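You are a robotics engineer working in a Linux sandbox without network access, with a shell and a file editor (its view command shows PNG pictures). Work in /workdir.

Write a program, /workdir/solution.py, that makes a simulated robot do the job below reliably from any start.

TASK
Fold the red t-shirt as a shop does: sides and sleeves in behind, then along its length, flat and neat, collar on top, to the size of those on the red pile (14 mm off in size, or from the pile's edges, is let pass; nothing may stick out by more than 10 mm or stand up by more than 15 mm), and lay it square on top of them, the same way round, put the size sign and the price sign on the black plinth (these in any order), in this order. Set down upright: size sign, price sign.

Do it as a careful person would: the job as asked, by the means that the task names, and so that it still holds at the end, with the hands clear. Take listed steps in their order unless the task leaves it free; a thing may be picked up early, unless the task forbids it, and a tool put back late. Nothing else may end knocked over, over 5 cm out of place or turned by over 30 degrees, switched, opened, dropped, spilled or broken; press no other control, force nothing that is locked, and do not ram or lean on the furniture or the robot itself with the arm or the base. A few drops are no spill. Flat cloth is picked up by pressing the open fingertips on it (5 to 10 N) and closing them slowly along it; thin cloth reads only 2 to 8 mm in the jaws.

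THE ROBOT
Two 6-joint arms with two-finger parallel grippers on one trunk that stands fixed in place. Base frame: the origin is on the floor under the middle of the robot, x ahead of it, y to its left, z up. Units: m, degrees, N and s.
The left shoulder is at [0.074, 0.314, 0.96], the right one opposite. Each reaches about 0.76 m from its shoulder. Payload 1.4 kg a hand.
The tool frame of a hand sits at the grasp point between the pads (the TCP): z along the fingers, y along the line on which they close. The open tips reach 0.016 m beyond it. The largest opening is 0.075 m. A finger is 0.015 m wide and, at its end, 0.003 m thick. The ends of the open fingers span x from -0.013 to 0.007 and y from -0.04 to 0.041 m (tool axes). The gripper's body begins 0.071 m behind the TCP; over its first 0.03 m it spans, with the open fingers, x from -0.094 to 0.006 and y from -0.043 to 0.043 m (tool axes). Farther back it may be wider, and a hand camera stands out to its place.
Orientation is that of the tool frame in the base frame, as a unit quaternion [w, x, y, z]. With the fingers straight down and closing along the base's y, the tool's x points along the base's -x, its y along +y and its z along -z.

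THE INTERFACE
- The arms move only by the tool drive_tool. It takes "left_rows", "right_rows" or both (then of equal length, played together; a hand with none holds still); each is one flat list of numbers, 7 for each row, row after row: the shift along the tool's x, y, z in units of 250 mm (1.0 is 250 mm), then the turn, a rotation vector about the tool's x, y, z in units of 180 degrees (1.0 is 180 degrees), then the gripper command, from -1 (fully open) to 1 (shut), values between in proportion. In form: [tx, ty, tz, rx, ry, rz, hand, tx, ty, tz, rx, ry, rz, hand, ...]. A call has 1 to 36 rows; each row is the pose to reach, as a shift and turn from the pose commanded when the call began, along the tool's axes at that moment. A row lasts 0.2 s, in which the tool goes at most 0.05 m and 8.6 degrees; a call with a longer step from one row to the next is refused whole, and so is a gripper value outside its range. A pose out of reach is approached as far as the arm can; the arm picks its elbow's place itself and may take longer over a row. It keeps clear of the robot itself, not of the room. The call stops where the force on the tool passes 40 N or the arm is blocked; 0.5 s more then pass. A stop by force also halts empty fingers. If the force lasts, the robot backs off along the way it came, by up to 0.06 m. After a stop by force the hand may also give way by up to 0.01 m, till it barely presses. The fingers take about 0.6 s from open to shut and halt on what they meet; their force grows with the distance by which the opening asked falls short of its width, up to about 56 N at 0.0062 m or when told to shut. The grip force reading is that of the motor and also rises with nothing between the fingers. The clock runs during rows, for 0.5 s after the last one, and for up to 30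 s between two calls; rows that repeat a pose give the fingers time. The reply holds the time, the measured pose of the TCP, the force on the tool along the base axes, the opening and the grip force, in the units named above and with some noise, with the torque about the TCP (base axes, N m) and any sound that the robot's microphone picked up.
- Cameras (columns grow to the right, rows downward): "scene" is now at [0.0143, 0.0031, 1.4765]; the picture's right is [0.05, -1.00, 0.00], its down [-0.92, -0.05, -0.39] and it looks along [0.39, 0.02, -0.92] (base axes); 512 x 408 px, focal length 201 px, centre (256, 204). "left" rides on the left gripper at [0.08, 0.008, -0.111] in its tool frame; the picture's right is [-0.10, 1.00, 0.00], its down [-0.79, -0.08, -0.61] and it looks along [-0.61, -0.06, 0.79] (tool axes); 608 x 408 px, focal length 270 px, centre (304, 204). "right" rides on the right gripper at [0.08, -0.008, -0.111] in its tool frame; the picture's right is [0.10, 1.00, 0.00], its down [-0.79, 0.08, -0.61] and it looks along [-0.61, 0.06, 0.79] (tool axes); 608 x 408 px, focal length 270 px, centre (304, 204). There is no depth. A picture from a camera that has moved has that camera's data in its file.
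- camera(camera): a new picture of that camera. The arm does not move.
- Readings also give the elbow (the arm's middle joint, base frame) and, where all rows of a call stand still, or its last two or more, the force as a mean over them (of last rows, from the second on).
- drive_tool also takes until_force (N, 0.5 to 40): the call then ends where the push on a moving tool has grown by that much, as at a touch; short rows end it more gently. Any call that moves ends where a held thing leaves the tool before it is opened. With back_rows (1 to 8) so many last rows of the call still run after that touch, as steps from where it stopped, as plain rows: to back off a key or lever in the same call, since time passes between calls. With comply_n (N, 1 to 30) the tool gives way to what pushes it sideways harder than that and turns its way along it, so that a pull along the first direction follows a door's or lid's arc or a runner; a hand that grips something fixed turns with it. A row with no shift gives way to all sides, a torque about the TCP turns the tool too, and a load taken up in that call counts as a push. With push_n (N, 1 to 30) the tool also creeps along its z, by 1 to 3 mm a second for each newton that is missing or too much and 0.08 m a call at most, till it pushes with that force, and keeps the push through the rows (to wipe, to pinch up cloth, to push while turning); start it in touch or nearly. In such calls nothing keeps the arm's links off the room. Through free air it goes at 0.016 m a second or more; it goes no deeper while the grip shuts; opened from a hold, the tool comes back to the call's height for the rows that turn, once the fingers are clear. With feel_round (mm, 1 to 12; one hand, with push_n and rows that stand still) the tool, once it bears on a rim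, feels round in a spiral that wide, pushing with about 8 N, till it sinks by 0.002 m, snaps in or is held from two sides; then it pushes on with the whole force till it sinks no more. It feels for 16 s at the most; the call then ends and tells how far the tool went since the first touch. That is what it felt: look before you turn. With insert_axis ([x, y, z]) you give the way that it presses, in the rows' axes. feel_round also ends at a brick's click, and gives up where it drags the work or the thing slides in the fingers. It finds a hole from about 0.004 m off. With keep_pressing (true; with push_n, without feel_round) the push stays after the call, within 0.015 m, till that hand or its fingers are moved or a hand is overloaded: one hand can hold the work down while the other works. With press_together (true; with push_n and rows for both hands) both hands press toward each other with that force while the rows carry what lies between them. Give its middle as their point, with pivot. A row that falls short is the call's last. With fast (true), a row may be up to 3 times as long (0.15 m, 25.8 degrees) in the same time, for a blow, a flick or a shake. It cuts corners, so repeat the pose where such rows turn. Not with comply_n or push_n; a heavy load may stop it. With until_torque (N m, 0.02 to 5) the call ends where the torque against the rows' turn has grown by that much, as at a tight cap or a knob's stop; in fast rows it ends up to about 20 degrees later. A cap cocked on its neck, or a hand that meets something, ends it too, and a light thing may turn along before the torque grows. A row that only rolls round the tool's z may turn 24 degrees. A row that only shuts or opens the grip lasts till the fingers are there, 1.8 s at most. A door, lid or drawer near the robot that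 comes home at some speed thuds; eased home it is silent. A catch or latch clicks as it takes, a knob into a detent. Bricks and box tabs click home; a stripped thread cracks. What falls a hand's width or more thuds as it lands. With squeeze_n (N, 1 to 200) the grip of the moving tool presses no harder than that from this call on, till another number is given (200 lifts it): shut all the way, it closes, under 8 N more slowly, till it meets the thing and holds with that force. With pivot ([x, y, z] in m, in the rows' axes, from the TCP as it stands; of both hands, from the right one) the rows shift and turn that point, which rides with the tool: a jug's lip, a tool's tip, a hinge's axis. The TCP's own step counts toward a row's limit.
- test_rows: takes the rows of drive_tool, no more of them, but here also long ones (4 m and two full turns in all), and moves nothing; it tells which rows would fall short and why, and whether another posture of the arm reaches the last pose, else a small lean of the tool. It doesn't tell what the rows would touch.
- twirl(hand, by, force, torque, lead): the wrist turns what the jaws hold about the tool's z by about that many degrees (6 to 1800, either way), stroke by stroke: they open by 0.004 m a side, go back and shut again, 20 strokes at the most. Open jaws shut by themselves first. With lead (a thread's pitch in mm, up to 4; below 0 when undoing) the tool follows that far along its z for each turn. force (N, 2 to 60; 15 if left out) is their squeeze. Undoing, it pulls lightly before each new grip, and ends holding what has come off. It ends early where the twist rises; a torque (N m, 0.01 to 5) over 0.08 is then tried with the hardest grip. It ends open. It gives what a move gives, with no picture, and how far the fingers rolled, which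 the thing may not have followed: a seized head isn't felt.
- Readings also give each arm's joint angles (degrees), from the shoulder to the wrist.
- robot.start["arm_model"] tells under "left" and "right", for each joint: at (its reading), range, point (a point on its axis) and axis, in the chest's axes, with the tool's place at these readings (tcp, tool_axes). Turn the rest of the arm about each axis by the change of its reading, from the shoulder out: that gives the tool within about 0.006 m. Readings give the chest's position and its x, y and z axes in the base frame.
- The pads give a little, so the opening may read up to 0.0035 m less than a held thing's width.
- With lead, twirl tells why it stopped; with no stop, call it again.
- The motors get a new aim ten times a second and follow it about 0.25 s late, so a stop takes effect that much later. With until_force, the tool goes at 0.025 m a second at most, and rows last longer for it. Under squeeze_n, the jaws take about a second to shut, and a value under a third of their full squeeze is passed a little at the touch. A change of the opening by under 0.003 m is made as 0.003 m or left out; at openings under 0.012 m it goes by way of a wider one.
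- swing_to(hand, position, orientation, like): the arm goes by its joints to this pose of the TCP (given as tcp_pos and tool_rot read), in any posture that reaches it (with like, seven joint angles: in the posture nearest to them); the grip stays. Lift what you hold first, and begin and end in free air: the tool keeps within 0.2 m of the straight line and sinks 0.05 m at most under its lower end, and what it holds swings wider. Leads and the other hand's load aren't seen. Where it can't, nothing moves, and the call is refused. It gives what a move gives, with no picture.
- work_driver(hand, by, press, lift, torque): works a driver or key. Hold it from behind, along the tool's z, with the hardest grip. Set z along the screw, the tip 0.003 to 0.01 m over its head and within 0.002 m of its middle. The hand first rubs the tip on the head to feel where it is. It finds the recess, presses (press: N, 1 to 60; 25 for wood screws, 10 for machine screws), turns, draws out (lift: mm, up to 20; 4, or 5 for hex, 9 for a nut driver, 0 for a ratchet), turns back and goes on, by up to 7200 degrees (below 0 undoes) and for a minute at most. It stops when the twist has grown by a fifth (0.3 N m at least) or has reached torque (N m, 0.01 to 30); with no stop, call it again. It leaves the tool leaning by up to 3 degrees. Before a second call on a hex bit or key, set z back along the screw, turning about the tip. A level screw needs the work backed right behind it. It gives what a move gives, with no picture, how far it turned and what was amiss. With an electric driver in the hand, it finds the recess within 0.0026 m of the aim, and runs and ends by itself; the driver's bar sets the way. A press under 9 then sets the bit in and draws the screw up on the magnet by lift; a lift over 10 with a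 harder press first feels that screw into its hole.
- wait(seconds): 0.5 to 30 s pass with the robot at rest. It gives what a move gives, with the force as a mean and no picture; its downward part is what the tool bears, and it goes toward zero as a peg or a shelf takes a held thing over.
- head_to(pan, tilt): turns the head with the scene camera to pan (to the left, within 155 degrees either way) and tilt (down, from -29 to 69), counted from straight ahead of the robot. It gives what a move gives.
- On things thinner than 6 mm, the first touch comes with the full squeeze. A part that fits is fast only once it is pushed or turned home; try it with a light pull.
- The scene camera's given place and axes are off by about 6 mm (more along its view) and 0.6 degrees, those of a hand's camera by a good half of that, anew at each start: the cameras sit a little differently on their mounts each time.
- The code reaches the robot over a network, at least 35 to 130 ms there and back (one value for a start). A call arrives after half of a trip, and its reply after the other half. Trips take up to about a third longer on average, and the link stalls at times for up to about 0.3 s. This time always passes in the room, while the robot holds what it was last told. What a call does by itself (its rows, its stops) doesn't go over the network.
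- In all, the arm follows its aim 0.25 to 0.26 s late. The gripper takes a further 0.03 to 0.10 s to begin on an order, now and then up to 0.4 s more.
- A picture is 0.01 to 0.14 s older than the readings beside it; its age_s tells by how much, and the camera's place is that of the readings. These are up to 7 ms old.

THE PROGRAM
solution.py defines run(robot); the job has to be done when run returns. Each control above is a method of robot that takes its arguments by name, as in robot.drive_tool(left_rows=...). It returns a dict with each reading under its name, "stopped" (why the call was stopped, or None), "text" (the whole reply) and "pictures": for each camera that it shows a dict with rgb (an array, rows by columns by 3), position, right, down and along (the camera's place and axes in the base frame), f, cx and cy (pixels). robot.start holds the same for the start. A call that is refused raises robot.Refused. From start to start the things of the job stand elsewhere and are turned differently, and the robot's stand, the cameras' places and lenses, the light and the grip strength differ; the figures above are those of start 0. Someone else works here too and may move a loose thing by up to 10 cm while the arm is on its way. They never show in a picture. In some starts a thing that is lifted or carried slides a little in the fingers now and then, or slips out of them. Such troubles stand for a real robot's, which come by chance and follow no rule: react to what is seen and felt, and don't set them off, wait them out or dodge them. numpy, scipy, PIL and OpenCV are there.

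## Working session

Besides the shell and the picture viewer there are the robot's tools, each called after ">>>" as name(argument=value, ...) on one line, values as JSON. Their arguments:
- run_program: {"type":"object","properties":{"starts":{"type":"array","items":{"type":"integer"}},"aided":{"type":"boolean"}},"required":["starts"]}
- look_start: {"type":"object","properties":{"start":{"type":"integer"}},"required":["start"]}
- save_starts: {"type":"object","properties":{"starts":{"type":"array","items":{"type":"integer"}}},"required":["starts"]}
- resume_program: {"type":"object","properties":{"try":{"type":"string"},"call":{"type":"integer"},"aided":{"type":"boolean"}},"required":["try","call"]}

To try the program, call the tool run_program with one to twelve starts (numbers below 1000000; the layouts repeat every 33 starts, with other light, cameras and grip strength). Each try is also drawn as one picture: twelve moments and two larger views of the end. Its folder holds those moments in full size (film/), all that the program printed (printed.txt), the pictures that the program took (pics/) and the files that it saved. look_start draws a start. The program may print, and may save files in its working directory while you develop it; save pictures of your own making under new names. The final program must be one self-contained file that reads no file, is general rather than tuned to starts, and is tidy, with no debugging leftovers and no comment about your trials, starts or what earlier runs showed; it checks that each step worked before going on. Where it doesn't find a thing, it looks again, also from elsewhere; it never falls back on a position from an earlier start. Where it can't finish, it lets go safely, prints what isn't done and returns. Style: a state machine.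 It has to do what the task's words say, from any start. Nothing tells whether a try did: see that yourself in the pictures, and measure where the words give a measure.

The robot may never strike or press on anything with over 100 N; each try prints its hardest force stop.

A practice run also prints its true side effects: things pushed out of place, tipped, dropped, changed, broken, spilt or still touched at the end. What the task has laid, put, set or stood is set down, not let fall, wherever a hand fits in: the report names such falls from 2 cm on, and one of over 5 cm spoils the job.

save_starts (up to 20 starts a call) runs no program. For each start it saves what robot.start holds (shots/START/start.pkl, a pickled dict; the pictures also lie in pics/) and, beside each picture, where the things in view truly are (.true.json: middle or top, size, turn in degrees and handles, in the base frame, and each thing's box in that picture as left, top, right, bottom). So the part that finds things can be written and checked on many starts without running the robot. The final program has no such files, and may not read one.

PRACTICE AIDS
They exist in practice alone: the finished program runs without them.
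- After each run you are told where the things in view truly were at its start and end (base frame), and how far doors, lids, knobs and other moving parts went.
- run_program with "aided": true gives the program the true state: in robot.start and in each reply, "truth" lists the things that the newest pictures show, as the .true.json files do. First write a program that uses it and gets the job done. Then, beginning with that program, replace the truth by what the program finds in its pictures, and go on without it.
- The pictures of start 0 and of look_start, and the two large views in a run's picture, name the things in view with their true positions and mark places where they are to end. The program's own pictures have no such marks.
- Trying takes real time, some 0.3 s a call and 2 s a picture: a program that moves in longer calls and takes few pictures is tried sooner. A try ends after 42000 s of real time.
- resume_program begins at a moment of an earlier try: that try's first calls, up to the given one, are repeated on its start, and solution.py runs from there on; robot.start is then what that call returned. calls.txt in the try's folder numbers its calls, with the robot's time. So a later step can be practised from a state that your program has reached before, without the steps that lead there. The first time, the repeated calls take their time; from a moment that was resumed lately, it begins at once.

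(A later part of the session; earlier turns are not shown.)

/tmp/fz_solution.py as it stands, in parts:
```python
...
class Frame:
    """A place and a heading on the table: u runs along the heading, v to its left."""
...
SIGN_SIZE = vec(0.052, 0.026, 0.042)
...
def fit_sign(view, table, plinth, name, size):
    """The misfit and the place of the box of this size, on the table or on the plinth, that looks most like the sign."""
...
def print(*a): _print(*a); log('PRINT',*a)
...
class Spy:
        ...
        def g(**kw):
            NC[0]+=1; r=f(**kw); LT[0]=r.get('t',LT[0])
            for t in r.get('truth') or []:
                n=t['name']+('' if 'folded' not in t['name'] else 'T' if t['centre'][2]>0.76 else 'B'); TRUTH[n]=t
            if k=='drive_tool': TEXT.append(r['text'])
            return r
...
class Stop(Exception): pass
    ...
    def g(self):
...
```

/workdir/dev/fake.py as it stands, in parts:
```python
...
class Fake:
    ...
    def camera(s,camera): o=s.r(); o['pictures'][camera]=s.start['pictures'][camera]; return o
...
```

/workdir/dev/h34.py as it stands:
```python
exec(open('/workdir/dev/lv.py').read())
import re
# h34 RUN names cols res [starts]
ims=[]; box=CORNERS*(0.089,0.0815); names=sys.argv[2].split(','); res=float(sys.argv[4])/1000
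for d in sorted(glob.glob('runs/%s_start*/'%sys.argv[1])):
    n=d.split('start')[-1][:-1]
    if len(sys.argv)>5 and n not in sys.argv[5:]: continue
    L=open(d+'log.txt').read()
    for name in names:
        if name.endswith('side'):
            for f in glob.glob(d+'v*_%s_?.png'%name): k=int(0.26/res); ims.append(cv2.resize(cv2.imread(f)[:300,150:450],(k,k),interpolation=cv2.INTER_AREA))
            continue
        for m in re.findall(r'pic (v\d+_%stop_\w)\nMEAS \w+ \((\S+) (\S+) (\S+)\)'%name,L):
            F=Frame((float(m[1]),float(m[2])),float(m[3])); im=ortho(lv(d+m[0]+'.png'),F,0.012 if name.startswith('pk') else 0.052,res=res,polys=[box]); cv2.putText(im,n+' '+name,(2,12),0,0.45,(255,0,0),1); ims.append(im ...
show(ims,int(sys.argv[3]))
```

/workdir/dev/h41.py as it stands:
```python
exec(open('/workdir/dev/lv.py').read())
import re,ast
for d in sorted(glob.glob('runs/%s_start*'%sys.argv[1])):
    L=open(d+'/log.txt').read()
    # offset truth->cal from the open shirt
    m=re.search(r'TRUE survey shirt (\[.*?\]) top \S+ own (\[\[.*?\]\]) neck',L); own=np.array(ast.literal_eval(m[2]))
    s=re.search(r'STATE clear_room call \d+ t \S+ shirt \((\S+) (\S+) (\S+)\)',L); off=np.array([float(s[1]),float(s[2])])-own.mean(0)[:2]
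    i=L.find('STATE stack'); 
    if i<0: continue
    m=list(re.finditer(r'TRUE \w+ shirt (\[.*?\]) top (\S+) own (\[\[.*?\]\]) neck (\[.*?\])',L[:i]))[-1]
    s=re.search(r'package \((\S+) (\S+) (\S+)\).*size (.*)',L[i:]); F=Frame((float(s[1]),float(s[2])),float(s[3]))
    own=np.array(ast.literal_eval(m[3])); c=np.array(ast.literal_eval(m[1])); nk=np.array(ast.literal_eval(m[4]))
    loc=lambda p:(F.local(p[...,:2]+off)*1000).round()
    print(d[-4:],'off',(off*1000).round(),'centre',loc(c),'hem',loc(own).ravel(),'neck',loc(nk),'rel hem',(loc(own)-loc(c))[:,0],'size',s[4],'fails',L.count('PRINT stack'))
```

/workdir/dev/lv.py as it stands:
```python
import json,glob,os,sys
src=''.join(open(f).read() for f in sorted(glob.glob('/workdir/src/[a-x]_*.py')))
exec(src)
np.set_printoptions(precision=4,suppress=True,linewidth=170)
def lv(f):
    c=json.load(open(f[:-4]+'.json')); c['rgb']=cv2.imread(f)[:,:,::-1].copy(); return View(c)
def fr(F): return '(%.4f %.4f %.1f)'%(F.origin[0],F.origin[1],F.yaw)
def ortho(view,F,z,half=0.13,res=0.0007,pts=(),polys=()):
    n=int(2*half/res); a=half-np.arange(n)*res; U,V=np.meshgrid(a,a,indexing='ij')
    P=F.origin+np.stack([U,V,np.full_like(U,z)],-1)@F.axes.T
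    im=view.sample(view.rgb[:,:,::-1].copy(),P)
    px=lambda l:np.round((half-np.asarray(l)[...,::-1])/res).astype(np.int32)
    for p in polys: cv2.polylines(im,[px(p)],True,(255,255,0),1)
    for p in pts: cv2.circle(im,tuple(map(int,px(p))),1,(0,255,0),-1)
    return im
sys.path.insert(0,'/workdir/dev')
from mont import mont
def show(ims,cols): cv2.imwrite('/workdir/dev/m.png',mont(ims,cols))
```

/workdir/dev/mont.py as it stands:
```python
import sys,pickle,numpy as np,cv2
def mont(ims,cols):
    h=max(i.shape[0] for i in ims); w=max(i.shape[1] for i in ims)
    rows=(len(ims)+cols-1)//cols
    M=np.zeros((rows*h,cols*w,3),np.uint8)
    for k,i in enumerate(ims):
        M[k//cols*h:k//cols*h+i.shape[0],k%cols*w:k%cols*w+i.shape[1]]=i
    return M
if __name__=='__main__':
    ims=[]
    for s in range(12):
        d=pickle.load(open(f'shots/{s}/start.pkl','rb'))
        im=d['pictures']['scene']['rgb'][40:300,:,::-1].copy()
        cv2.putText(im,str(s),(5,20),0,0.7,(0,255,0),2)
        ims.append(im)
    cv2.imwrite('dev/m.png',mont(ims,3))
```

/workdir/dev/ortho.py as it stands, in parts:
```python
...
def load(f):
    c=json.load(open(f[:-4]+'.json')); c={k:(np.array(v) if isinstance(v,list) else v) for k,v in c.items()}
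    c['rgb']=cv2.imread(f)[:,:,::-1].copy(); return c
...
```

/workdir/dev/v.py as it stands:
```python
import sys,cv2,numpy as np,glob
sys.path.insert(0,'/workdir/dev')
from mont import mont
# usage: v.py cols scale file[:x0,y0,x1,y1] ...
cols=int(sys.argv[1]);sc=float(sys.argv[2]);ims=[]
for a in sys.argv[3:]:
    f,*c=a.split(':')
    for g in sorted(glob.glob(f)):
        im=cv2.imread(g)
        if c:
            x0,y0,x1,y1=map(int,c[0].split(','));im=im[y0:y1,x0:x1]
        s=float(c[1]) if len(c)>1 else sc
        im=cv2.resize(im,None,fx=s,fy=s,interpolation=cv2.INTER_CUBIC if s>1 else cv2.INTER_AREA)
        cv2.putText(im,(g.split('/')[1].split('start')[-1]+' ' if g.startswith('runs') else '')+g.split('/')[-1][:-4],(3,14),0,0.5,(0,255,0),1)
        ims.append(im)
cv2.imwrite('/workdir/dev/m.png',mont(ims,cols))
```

```bash
cd /workdir; ls runs/056_start2206/ | grep -E "place_signs.*png" | tr '\n' ' '; ls runs/056_start2206/film runs/056_start2206/pics | tail -5; grep -E "^ *(28[89]|29[0-3])[ :.]" runs/056_start2206/calls.txt | cut -c1-400; for s in 2188 2192 2195; do grep -B7 -A12 "raise Failed(\"the fingers did not catch the sign" runs/056_start$s/log.txt | grep -E "#|TRUE.*sign" | cut -c1-150; grep -B12 "raise Failed(\"the fingers did not catch the sign" runs/056_start$s/log.txt | grep -E "MOVE|sign"| head -2 | cut -c1-150; done
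```

```text
v48_place_signs_s.png v49_place_signs_s.png v50_place_signs_l.png v51_place_signs_s.png v52_place_signs_s.png v53_place_signs_r.png v54_place_signs_r.png v55_place_signs_s.png v56_place_signs_s.png v57_place_signs_l.png v58_place_signs_s.png v59_place_signs_s.png v60_place_signs_r.png v61_place_signs_r.png v62_place_signs_s.png v63_place_signs_s.png 357_right.png
359_scene.json
359_scene.png
360_scene.json
360_scene.png
288 617.8 s drive_tool
289 618.6 s drive_tool
290 624.4 s drive_tool
291 625.8 s drive_tool
292 626.6 s drive_tool
293 629.0 s drive_tool
  TRUE place_signs shirt [0.561, -0.399, 0.791] top 0.808 own [[0.639, -0.402, 0.792], [0.622, -0.447, 0.792]] neck [0.639, -0.437, 0.782]
  TRUE place_signs size sign [0.38, 0.393, 0.761] 164.0 0
  TRUE place_signs price sign [0.548, 0.453, 0.761] 2.0 0
  TRUE place_signs T [0.568, -0.397, 0.77] -108.0 0
  TRUE place_signs B [0.566, -0.407, 0.75] -109.0 0
  #259 t=552.5 r n=3 tip=[ 194.1 -583.5  233.3] d=[-1.  0.  0.] z=[ 0.05 -0.09 -0.99] F=[-0.1, 2.7, -0.7] w=75.1 gf=0.1 wall=2503 {'squeeze_n': 200}  
  #260 t=553.3 r n=1 tip=[ 194.1 -583.5  233.3] d=[-1.  0.  0.] z=[ 0.05 -0.09 -0.99] F=[-0.9, 1.9, -1.6] w=75.1 gf=0.1 wall=2504   
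  #261 t=554.6 l n=3 tip=[509.6 390.9  12.4] d=[-1. -1. -1.] z=[-0. -0. -1.] F=[-1.1, 0.4, -0.4] w=30.1 gf=0.1 wall=2506 {'squeeze_n': 200}  
  #262 t=556.0 l n=4 tip=[510.  390.4 119.9] d=[-0. -2. -1.] z=[ 0.04  0.01 -1.  ] F=[11.2, 2.6, -0.2] w=30.1 gf=0.0 wall=2508   
  MOVE left heading 0 tilt 0 (0.5102 0.3922 0.6) -> (0.3250 0.0000 0.0) 23
  File "solution.py", line 1424, in bring_sign
  TRUE clear_room size sign [0.335, 0.18, 0.761] 16.0 0
  TRUE clear_room price sign [0.509, 0.312, 0.761] -72.0 0
  #52 t=80.8 r n=3 tip=[ 181.8 -570.3  234. ] d=[-0. -0.  0.] z=[ 0.01 -0.02 -1.  ] F=[2.2, -3.2, 1.2] w=75.0 gf=0.1 wall=132 {'squeeze_n': 200}  
  #53 t=81.5 r n=1 tip=[ 181.8 -570.3  234. ] d=[-0. -0.  0.] z=[ 0.01 -0.02 -1.  ] F=[1.6, -3.4, 2.0] w=75.0 gf=0.0 wall=133   
  #54 t=82.9 l n=3 tip=[534.6 229.   13.3] d=[-1. -0.  0.] z=[ 0. -0. -1.] F=[2.1, -0.7, 0.2] w=30.0 gf=0.1 wall=135 {'squeeze_n': 200}  
  #55 t=84.3 l n=4 tip=[535.5 228.9 117.8] d=[ 0. -0. -2.] z=[ 0.02 -0.01 -1.  ] F=[-3.2, 0.9, -1.7] w=30.0 gf=0.1 wall=137   
  #56 t=89.7 l n=24 tip=[186.4 561.8 232.3] d=[1. 0. 0.] z=[ 0.02 -0.02 -1.  ] F=[0.8, 4.3, 0.6] w=30.0 gf=0.1 wall=145   
  #57 t=90.5 r n=1 tip=[ 181.8 -570.3  234. ] d=[-0. -0.  0.] z=[ 0.01 -0.02 -1.  ] F=[1.9, -2.5, 0.9] w=75.0 gf=0.1 wall=146   
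  MOVE left heading 0 tilt 0 (0.5355 0.2291 -72.4) -> (0.4500 0.3900 0.0) 15
  File "solution.py", line 1424, in bring_sign
  TRUE place_signs shirt [0.587, -0.347, 0.791] top 0.809 own [[0.649, -0.352, 0.79], [0.653, -0.379, 0.789]] neck [0.673, -0.354, 0.782]
  TRUE place_signs size sign [0.309, -0.438, 0.776] -91.0 0
  TRUE place_signs price sign [0.477, 0.335, 0.761] -177.0 0
  TRUE place_signs B [0.593, -0.349, 0.75] -96.0 0
  TRUE place_signs T [0.592, -0.343, 0.77] -94.0 0
  #289 t=598.0 r n=3 tip=[ 186.4 -584.8  235.9] d=[-0. -1.  1.] z=[ 0.01 -0.09 -1.  ] F=[0.0, 1.0, -1.3] w=75.0 gf=0.1 wall=2642 {'squeeze_n': 200}  
  #290 t=598.8 r n=1 tip=[ 186.4 -584.8  235.9] d=[-0. -1.  1.] z=[ 0.01 -0.09 -1.  ] F=[-0.5, -0.2, -2.1] w=75.0 gf=0.0 wall=2642   
  #291 t=600.1 l n=3 tip=[481.3 392.8  13.6] d=[0. 0. 1.] z=[-0. -0. -1.] F=[-0.9, 0.0, 0.1] w=30.0 gf=0.0 wall=2644 {'squeeze_n': 200}  
  #292 t=601.5 l n=4 tip=[481.2 392.6 118.4] d=[ 0.  0. -1.] z=[-0. -0. -1.] F=[1.5, 0.9, -2.2] w=30.0 gf=0.2 wall=2645   
  MOVE left heading 0 tilt 0 (0.4810 0.3925 -0.5) -> (0.3150 0.0000 0.0) 23
  File "solution.py", line 1424, in bring_sign
```

```bash
cd /workdir; d=runs/056_start2206; python3 dev/v.py 2 1 $d/v53_place_signs_r.png $d/v54_place_signs_r.png $d/v60_place_signs_r.png $d/v61_place_signs_r.png; ls $d/pics | wc -l; ls $d/film
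```

```text
166
00_0s.png
01_70s.png
02_101s.png
03_187s.png
04_269s.png
05_336s.png
06_380s.png
07_495s.png
08_577s.png
09_634s.png
10_660s.png
11_687s.png
```

View /workdir/dev/m.png

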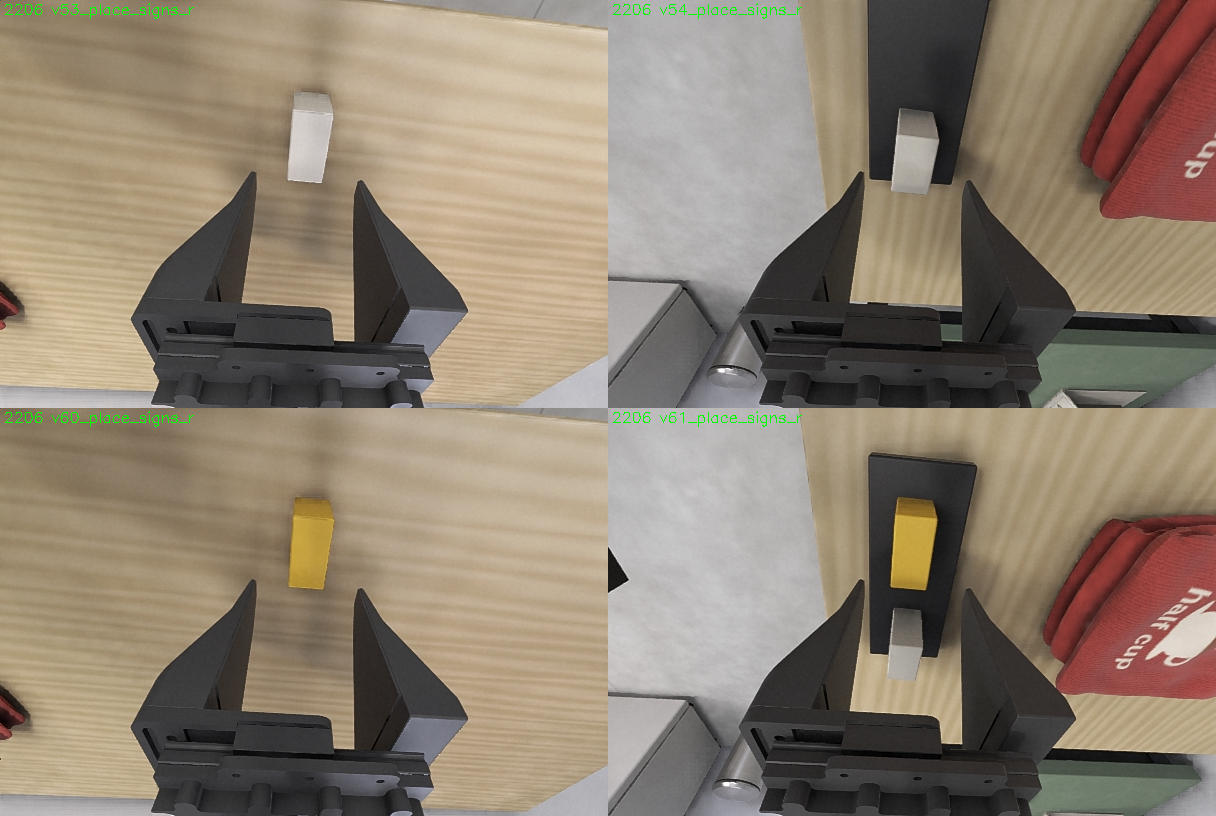

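```bash
cd /workdir; cat > dev/h48.py <<'E'
import glob,re
for d in sorted(glob.glob('runs/05[0-9]_start*/')):
    try: L=open(d+'log.txt').read()
    except: continue
    for m in re.finditer(r'MOVE (\w+) heading (\d+) tilt (\d+) .*\n((?:  #.*\n)+)',L):
        rows=m[4].split('\n'); g=[i for i,r in enumerate(rows) if "'squeeze_n': 30" in r]; e=[i for i,r in enumerate(rows) if "'squeeze_n': 200" in r]
        if not g or not e: continue
        rows=rows[g[0]:e[0]]; k=max(range(len(rows)),key=lambda i:int(re.search(r'n=(\d+)',rows[i])[1]) if i else 0)
        P=lambda r:(float(re.search(r'tip=\[(.*?)\]',r)[1].split()[2]),[float(x) for x in re.search(r'd=\[(.*?)\]',r)[1].split()],float(re.search(r'F=\[(.*?)\]',r)[1].split(',')[2]))
        o=[P(r) for r in rows[k:]]
        if max(x[1][2] for x in o)>=4 or max(x[2] for x in o)>8: print(d[5:-1],m[1],m[2],m[3],o)
E
python3 dev/h48.py; grep -c MOVE runs/05[0-9]_start*/log.txt | awk -F: '{s+=$2} END {print s}'
cat > solution.py <<'E'
def run(robot):
    for cam in ("right","scene"):
        r=robot.camera(camera=cam)
        print([ (t['name'],t['centre'],t['yaw'],t['tilt'],t['foot_top_z']) for t in r['truth'] if t['name']=='size sign'], r['right_tcp_pos'])
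E
```

```text
050_start2081 left 0 0 [(25.2, [0.0, 0.0, 2.0], -1.3), (16.9, [2.0, 0.0, 6.0], 11.1), (16.4, [1.0, 1.0, 9.0], 18.1), (14.5, [1.0, 1.0, 10.0], 22.6)]
050_start2081 left 180 0 [(23.6, [-0.0, -1.0, 0.0], 0.5), (17.5, [1.0, -0.0, 5.0], 9.7), (15.7, [2.0, -0.0, 7.0], 13.3), (15.2, [1.0, 0.0, 9.0], 18.8)]
050_start2086 left 0 0 [(22.8, [0.0, -0.0, -0.0], 0.7), (20.8, [-0.0, 1.0, 8.0], 11.6), (19.6, [0.0, 0.0, 11.0], 17.1), (19.0, [0.0, 0.0, 14.0], 22.0)]
050_start2095 left 0 0 [(25.1, [1.0, 0.0, 1.0], 0.7), (15.4, [2.0, 0.0, 4.0], 4.3), (14.5, [2.0, 0.0, 5.0], 7.0)]
050_start2098 left 0 0 [(23.1, [-2.0, -0.0, 1.0], 1.8), (23.6, [-3.0, -1.0, 4.0], 4.2), (20.1, [-4.0, -1.0, 12.0], 15.8), (19.3, [-4.0, -0.0, 15.0], 20.0), (18.4, [-4.0, -0.0, 18.0], 24.8)]
050_start2098 left 180 0 [(22.6, [1.0, 0.0, 0.0], -2.1), (15.4, [-1.0, 1.0, 4.0], 6.4), (14.8, [-1.0, 1.0, 7.0], 8.4), (13.2, [0.0, 0.0, 8.0], 9.1)]
050_start2105 left 0 0 [(25.1, [1.0, 0.0, 1.0], 0.8), (17.7, [1.0, -0.0, 6.0], 9.8), (16.5, [1.0, -0.0, 8.0], 16.7), (15.2, [1.0, -0.0, 10.0], 21.4)]
050_start2105 right 0 0 [(39.7, [1.0, -1.0, 1.0], -2.6), (31.8, [1.0, -1.0, 4.0], 6.7), (29.0, [1.0, -0.0, 4.0], 11.5)]
050_start2111 left 0 0 [(22.9, [2.0, 2.0, 0.0], 0.4), (22.4, [1.0, 1.0, 0.0], 0.2), (16.2, [1.0, 1.0, 4.0], 5.9), (15.4, [0.0, 1.0, 7.0], 14.1), (14.5, [0.0, 1.0, 9.0], 16.3)]
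050_start2111 left 0 0 [(24.5, [2.0, -0.0, 0.0], 0.6), (22.3, [2.0, -0.0, 1.0], 0.6), (14.3, [1.0, -0.0, 4.0], 9.0), (13.8, [0.0, 0.0, 7.0], 13.6)]
054_start2114 left 0 0 [(20.5, [-1.0, -0.0, -2.0], 0.7), (14.0, [0.0, -0.0, 1.0], 3.3), (13.5, [-0.0, -0.0, 3.0], 8.9)]
054_start2114 left 180 0 [(22.2, [-0.0, -1.0, -0.0], 0.1), (14.4, [-0.0, -0.0, 2.0], 3.5), (13.3, [-1.0, -1.0, 4.0], 7.7)]
054_start2117 left 0 0 [(23.5, [-0.0, -1.0, 1.0], 0.7), (15.7, [-0.0, -0.0, 5.0], 6.9), (14.9, [-1.0, -1.0, 7.0], 9.7), (14.2, [-1.0, -0.0, 10.0], 12.6)]
054_start2117 left 0 0 [(25.2, [0.0, -1.0, 1.0], 0.5), (17.6, [-1.0, -1.0, 5.0], 9.1), (17.2, [-1.0, -1.0, 7.0], 11.8), (16.8, [-1.0, -1.0, 10.0], 14.9)]
054_start2120 left 0 0 [(22.0, [-1.0, 0.0, -2.0], -1.7), (17.2, [-0.0, 1.0, 2.0], 3.4), (15.9, [-1.0, 0.0, 4.0], 8.9)]
054_start2120 right 0 0 [(40.8, [1.0, 9.0, 3.0], 5.1), (39.9, [2.0, 13.0, 8.0], 12.1), (38.3, [3.0, 16.0, 11.0], 18.6), (34.5, [4.0, 14.0, 11.0], 17.0), (20.0, [5.0, 3.0, 6.0], 9.0)]
054_start2125 right 0 0 [(40.1, [1.0, 2.0, 1.0], -1.5), (36.1, [1.0, 1.0, 2.0], 1.2), (31.8, [1.0, 2.0, 7.0], 16.2), (30.8, [1.0, 3.0, 10.0], 23.7), (28.1, [1.0, 3.0, 12.0], 24.6)]
054_start2135 left 0 0 [(25.0, [-0.0, -1.0, -1.0], 0.5), (17.4, [-1.0, -1.0, 3.0], 8.3), (16.4, [-1.0, -1.0, 6.0], 15.0), (16.0, [-2.0, -1.0, 8.0], 18.9)]
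054_start2135 left 0 0 [(22.3, [-1.0, -2.0, -1.0], -1.3), (14.9, [-0.0, -2.0, 2.0], 8.6), (14.4, [-1.0, -1.0, 5.0], 12.9), (13.8, [-2.0, -1.0, 7.0], 17.2)]
054_start2138 left 0 0 [(24.5, [-2.0, 1.0, 0.0], 1.1), (21.8, [-3.0, 1.0, -1.0], 0.5), (15.3, [-2.0, 1.0, 2.0], 5.3), (14.8, [-2.0, 1.0, 4.0], 10.4)]
054_start2138 left 0 0 [(22.9, [0.0, 1.0, -2.0], 1.2), (14.9, [-1.0, 1.0, 1.0], 8.3), (14.6, [-1.0, 1.0, 4.0], 10.2), (14.2, [-1.0, 1.0, 6.0], 14.7)]
054_start2139 left 0 0 [(21.0, [1.0, 0.0, -2.0], 2.0), (15.2, [2.0, 0.0, 1.0], 1.9), (14.4, [1.0, 0.0, 4.0], 6.9)]
054_start2144 left 0 0 [(22.5, [1.0, -1.0, 1.0], 1.1), (16.6, [0.0, -1.0, 5.0], 6.6), (15.8, [-0.0, -1.0, 8.0], 12.3), (15.2, [-0.0, -1.0, 11.0], 18.1)]
054_start2144 left 0 0 [(24.6, [-1.0, -0.0, 0.0], 0.3), (15.3, [-0.0, -1.0, 3.0], 3.8), (14.6, [-1.0, -1.0, 6.0], 10.1), (14.3, [-1.0, -1.0, 8.0], 12.9)]
055_start2146 left 0 0 [(32.6, [-0.0, -2.0, 1.0], -0.1), (14.3, [-1.0, -2.0, 3.0], 7.1), (13.6, [-1.0, -1.0, 6.0], 13.0), (13.1, [-1.0, -1.0, 8.0], 16.6)]
055_start2146 left 0 0 [(32.7, [-1.0, -1.0, -0.0], 0.5), (16.2, [-0.0, -1.0, 4.0], 7.8), (15.5, [-1.0, -1.0, 7.0], 12.6), (14.6, [-1.0, -1.0, 9.0], 17.5)]
055_start2151 left 0 0 [(35.3, [-0.0, -1.0, 2.0], 0.2), (15.2, [-0.0, -1.0, 3.0], 3.4), (14.7, [-1.0, -1.0, 5.0], 6.8)]
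055_start2154 left 180 0 [(34.0, [1.0, -1.0, -0.0], 0.4), (16.7, [-1.0, 0.0, 4.0], 6.4), (15.9, [-1.0, -0.0, 6.0], 11.0), (15.5, [-1.0, -0.0, 9.0], 14.3)]
055_start2154 left 0 0 [(32.0, [0.0, -1.0, -1.0], -2.0), (15.3, [-0.0, -1.0, 2.0], 3.5), (14.3, [-1.0, -0.0, 5.0], 8.2)]
055_start2161 left 0 0 [(31.4, [0.0, -1.0, 0.0], -0.4), (13.8, [0.0, -1.0, 3.0], 4.9), (12.9, [-0.0, -1.0, 4.0], 6.2)]
055_start2161 left 0 0 [(35.6, [-1.0, 1.0, 1.0], 0.2), (16.2, [-1.0, -1.0, 2.0], 2.9), (15.5, [-1.0, -1.0, 5.0], 6.7)]
055_start2177 left 0 0 [(32.4, [-0.0, -1.0, 2.0], -2.4), (15.3, [-0.0, -1.0, 5.0], 8.1), (14.9, [-0.0, -0.0, 8.0], 13.4), (14.7, [-1.0, 0.0, 10.0], 17.5)]
055_start2177 left 0 0 [(34.2, [2.0, -1.0, 1.0], 1.5), (14.9, [1.0, 1.0, 3.0], 3.3), (14.2, [0.0, 0.0, 6.0], 9.1), (13.4, [0.0, 0.0, 8.0], 11.9)]
056_start2190 left 0 0 [(33.8, [-1.0, -1.0, 2.0], -0.6), (15.2, [-0.0, -1.0, 4.0], 4.8), (14.6, [-0.0, -2.0, 6.0], 9.5)]
056_start2190 left 0 0 [(33.1, [1.0, -0.0, 1.0], 0.6), (17.3, [0.0, -1.0, 5.0], 7.7), (15.5, [1.0, -0.0, 6.0], 11.1)]
056_start2193 left 0 0 [(31.8, [1.0, -1.0, 0.0], -1.1), (15.3, [-0.0, -1.0, 4.0], 8.0), (14.5, [-1.0, -1.0, 7.0], 13.9), (14.0, [-1.0, -0.0, 9.0], 18.8)]
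056_start2193 left 0 0 [(31.6, [1.0, 1.0, -1.0], -0.6), (17.8, [0.0, 0.0, 3.0], 7.4), (17.0, [-1.0, 0.0, 7.0], 14.2), (16.0, [-1.0, 0.0, 10.0], 19.3)]
056_start2195 left 0 0 [(30.0, [-0.0, 0.0, -2.0], 1.8), (15.6, [0.0, 0.0, 2.0], 3.2), (14.8, [-0.0, -0.0, 5.0], 10.1), (13.8, [-1.0, -0.0, 7.0], 15.4)]
056_start2195 left 0 0 [(31.8, [-0.0, 0.0, -0.0], -0.2), (14.8, [-0.0, -0.0, 4.0], 8.0), (14.0, [-1.0, -0.0, 7.0], 12.4), (13.5, [-1.0, -1.0, 9.0], 16.9)]
056_start2196 left 0 0 [(31.9, [-0.0, -0.0, 1.0], 0.1), (14.4, [-1.0, -0.0, 4.0], 6.1), (12.6, [-1.0, -1.0, 6.0], 9.7)]
056_start2196 right 0 0 [(47.0, [-0.0, -2.0, 1.0], 0.5), (28.5, [-1.0, -0.0, 3.0], 8.5), (26.1, [-0.0, -0.0, 4.0], 12.7)]
056_start2199 left 0 0 [(32.1, [-0.0, -1.0, 0.0], 0.3), (15.1, [-1.0, -0.0, 4.0], 4.7), (14.3, [-1.0, -0.0, 6.0], 10.4)]
056_start2199 left 0 0 [(33.6, [-0.0, -1.0, 1.0], 1.0), (15.1, [-1.0, -2.0, 3.0], 6.0), (14.7, [-1.0, -1.0, 5.0], 8.4)]
056_start2202 left 0 0 [(33.6, [0.0, -0.0, 0.0], 0.3), (15.1, [-1.0, -0.0, 3.0], 5.6), (14.6, [-1.0, -0.0, 6.0], 9.3), (14.0, [-1.0, -0.0, 8.0], 13.4)]
056_start2202 left 0 0 [(32.8, [-0.0, -1.0, 1.0], -0.6), (26.2, [-2.0, -2.0, 16.0], 23.2), (23.3, [-3.0, -1.0, 17.0], 26.9), (21.2, [-4.0, -0.0, 19.0], 28.4)]
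056_start2203 left 0 0 [(31.6, [-2.0, -1.0, 1.0], 1.5), (14.0, [-1.0, -1.0, 3.0], 4.8), (13.7, [-1.0, -1.0, 6.0], 8.3)]
056_start2203 left 0 0 [(33.2, [-2.0, 1.0, 0.0], -3.0), (16.9, [-2.0, 1.0, 4.0], 5.2), (16.6, [-2.0, 1.0, 7.0], 10.0), (16.3, [-3.0, 1.0, 9.0], 13.8)]
056_start2206 left 0 0 [(33.0, [1.0, -0.0, 0.0], 0.4), (14.1, [0.0, -0.0, 3.0], 2.7), (13.7, [-0.0, -0.0, 5.0], 5.6)]
056_start2206 right 0 0 [(52.7, [-0.0, 7.0, 5.0], 4.4), (35.9, [2.0, -0.0, 9.0], 18.0), (28.3, [2.0, -3.0, 5.0], 12.4)]
056_start2206 right 0 0 [(47.4, [-1.0, -0.0, -1.0], 0.6), (38.9, [-3.0, 2.0, 10.0], 26.8), (35.7, [-4.0, 3.0, 11.0], 28.5), (29.8, [-1.0, 2.0, 9.0], 22.1)]
200
```

>>> resume_program(try="056_start2206", call=290, aided=true)

```text
start 2206: the program crashed; ended at 625 s after 1 calls; force stops 0; side effects: size sign is still touched; picture: runs/057_start2206/film.png
truly, at the start (base frame, m): red t-shirt middle [0.491, -0.068, 0.742], its own corners (two of the hem, then the upper outer ends) [[0.327, -0.225, 0.742], [0.293, 0.042, 0.745], [0.551, 0.151, 0.743], [0.604, -0.264, 0.743]], the middle of its top edge [0.65, -0.047, 0.742], 100% lying open; size sign middle [0.331, 0.229, 0.761], turned -93.0 degrees; black plinth top [0.365, -0.44, 0.755], turned -90.0 degrees; price sign middle [0.479, 0.279, 0.761], turned 0.0 degrees
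truly, at the end (base frame, m): red t-shirt middle [0.592, -0.446, 0.791], its own corners (two of the hem, then the upper outer ends) [[0.664, -0.434, 0.791], [0.662, -0.492, 0.788], [0.608, -0.406, 0.794], [0.594, -0.461, 0.785]], the middle of its top edge [0.673, -0.447, 0.782], 29% lying open; size sign middle [0.364, -0.465, 0.787], turned 90.0 degrees; black plinth top [0.365, -0.44, 0.755], turned -90.0 degrees; price sign middle [0.416, 0.39, 0.761], turned 0.0 degrees; folded red t-shirt middle [0.594, -0.441, 0.77], turned -93.0 degrees; folded red t-shirt middle [0.596, -0.444, 0.75], turned -93.0 degrees
Traceback (most recent call last):
  File "solution.py", line 4, in run
    print([ (t['name'],t['centre'],t['yaw'],t['tilt'],t['foot_top_z']) for t in r['truth'] if t['name']=='size sign'], r['right_tcp_pos'])
                                                                                                                       ~^^^^^^^^^^^^^^^^^
KeyError: 'right_tcp_pos'
```

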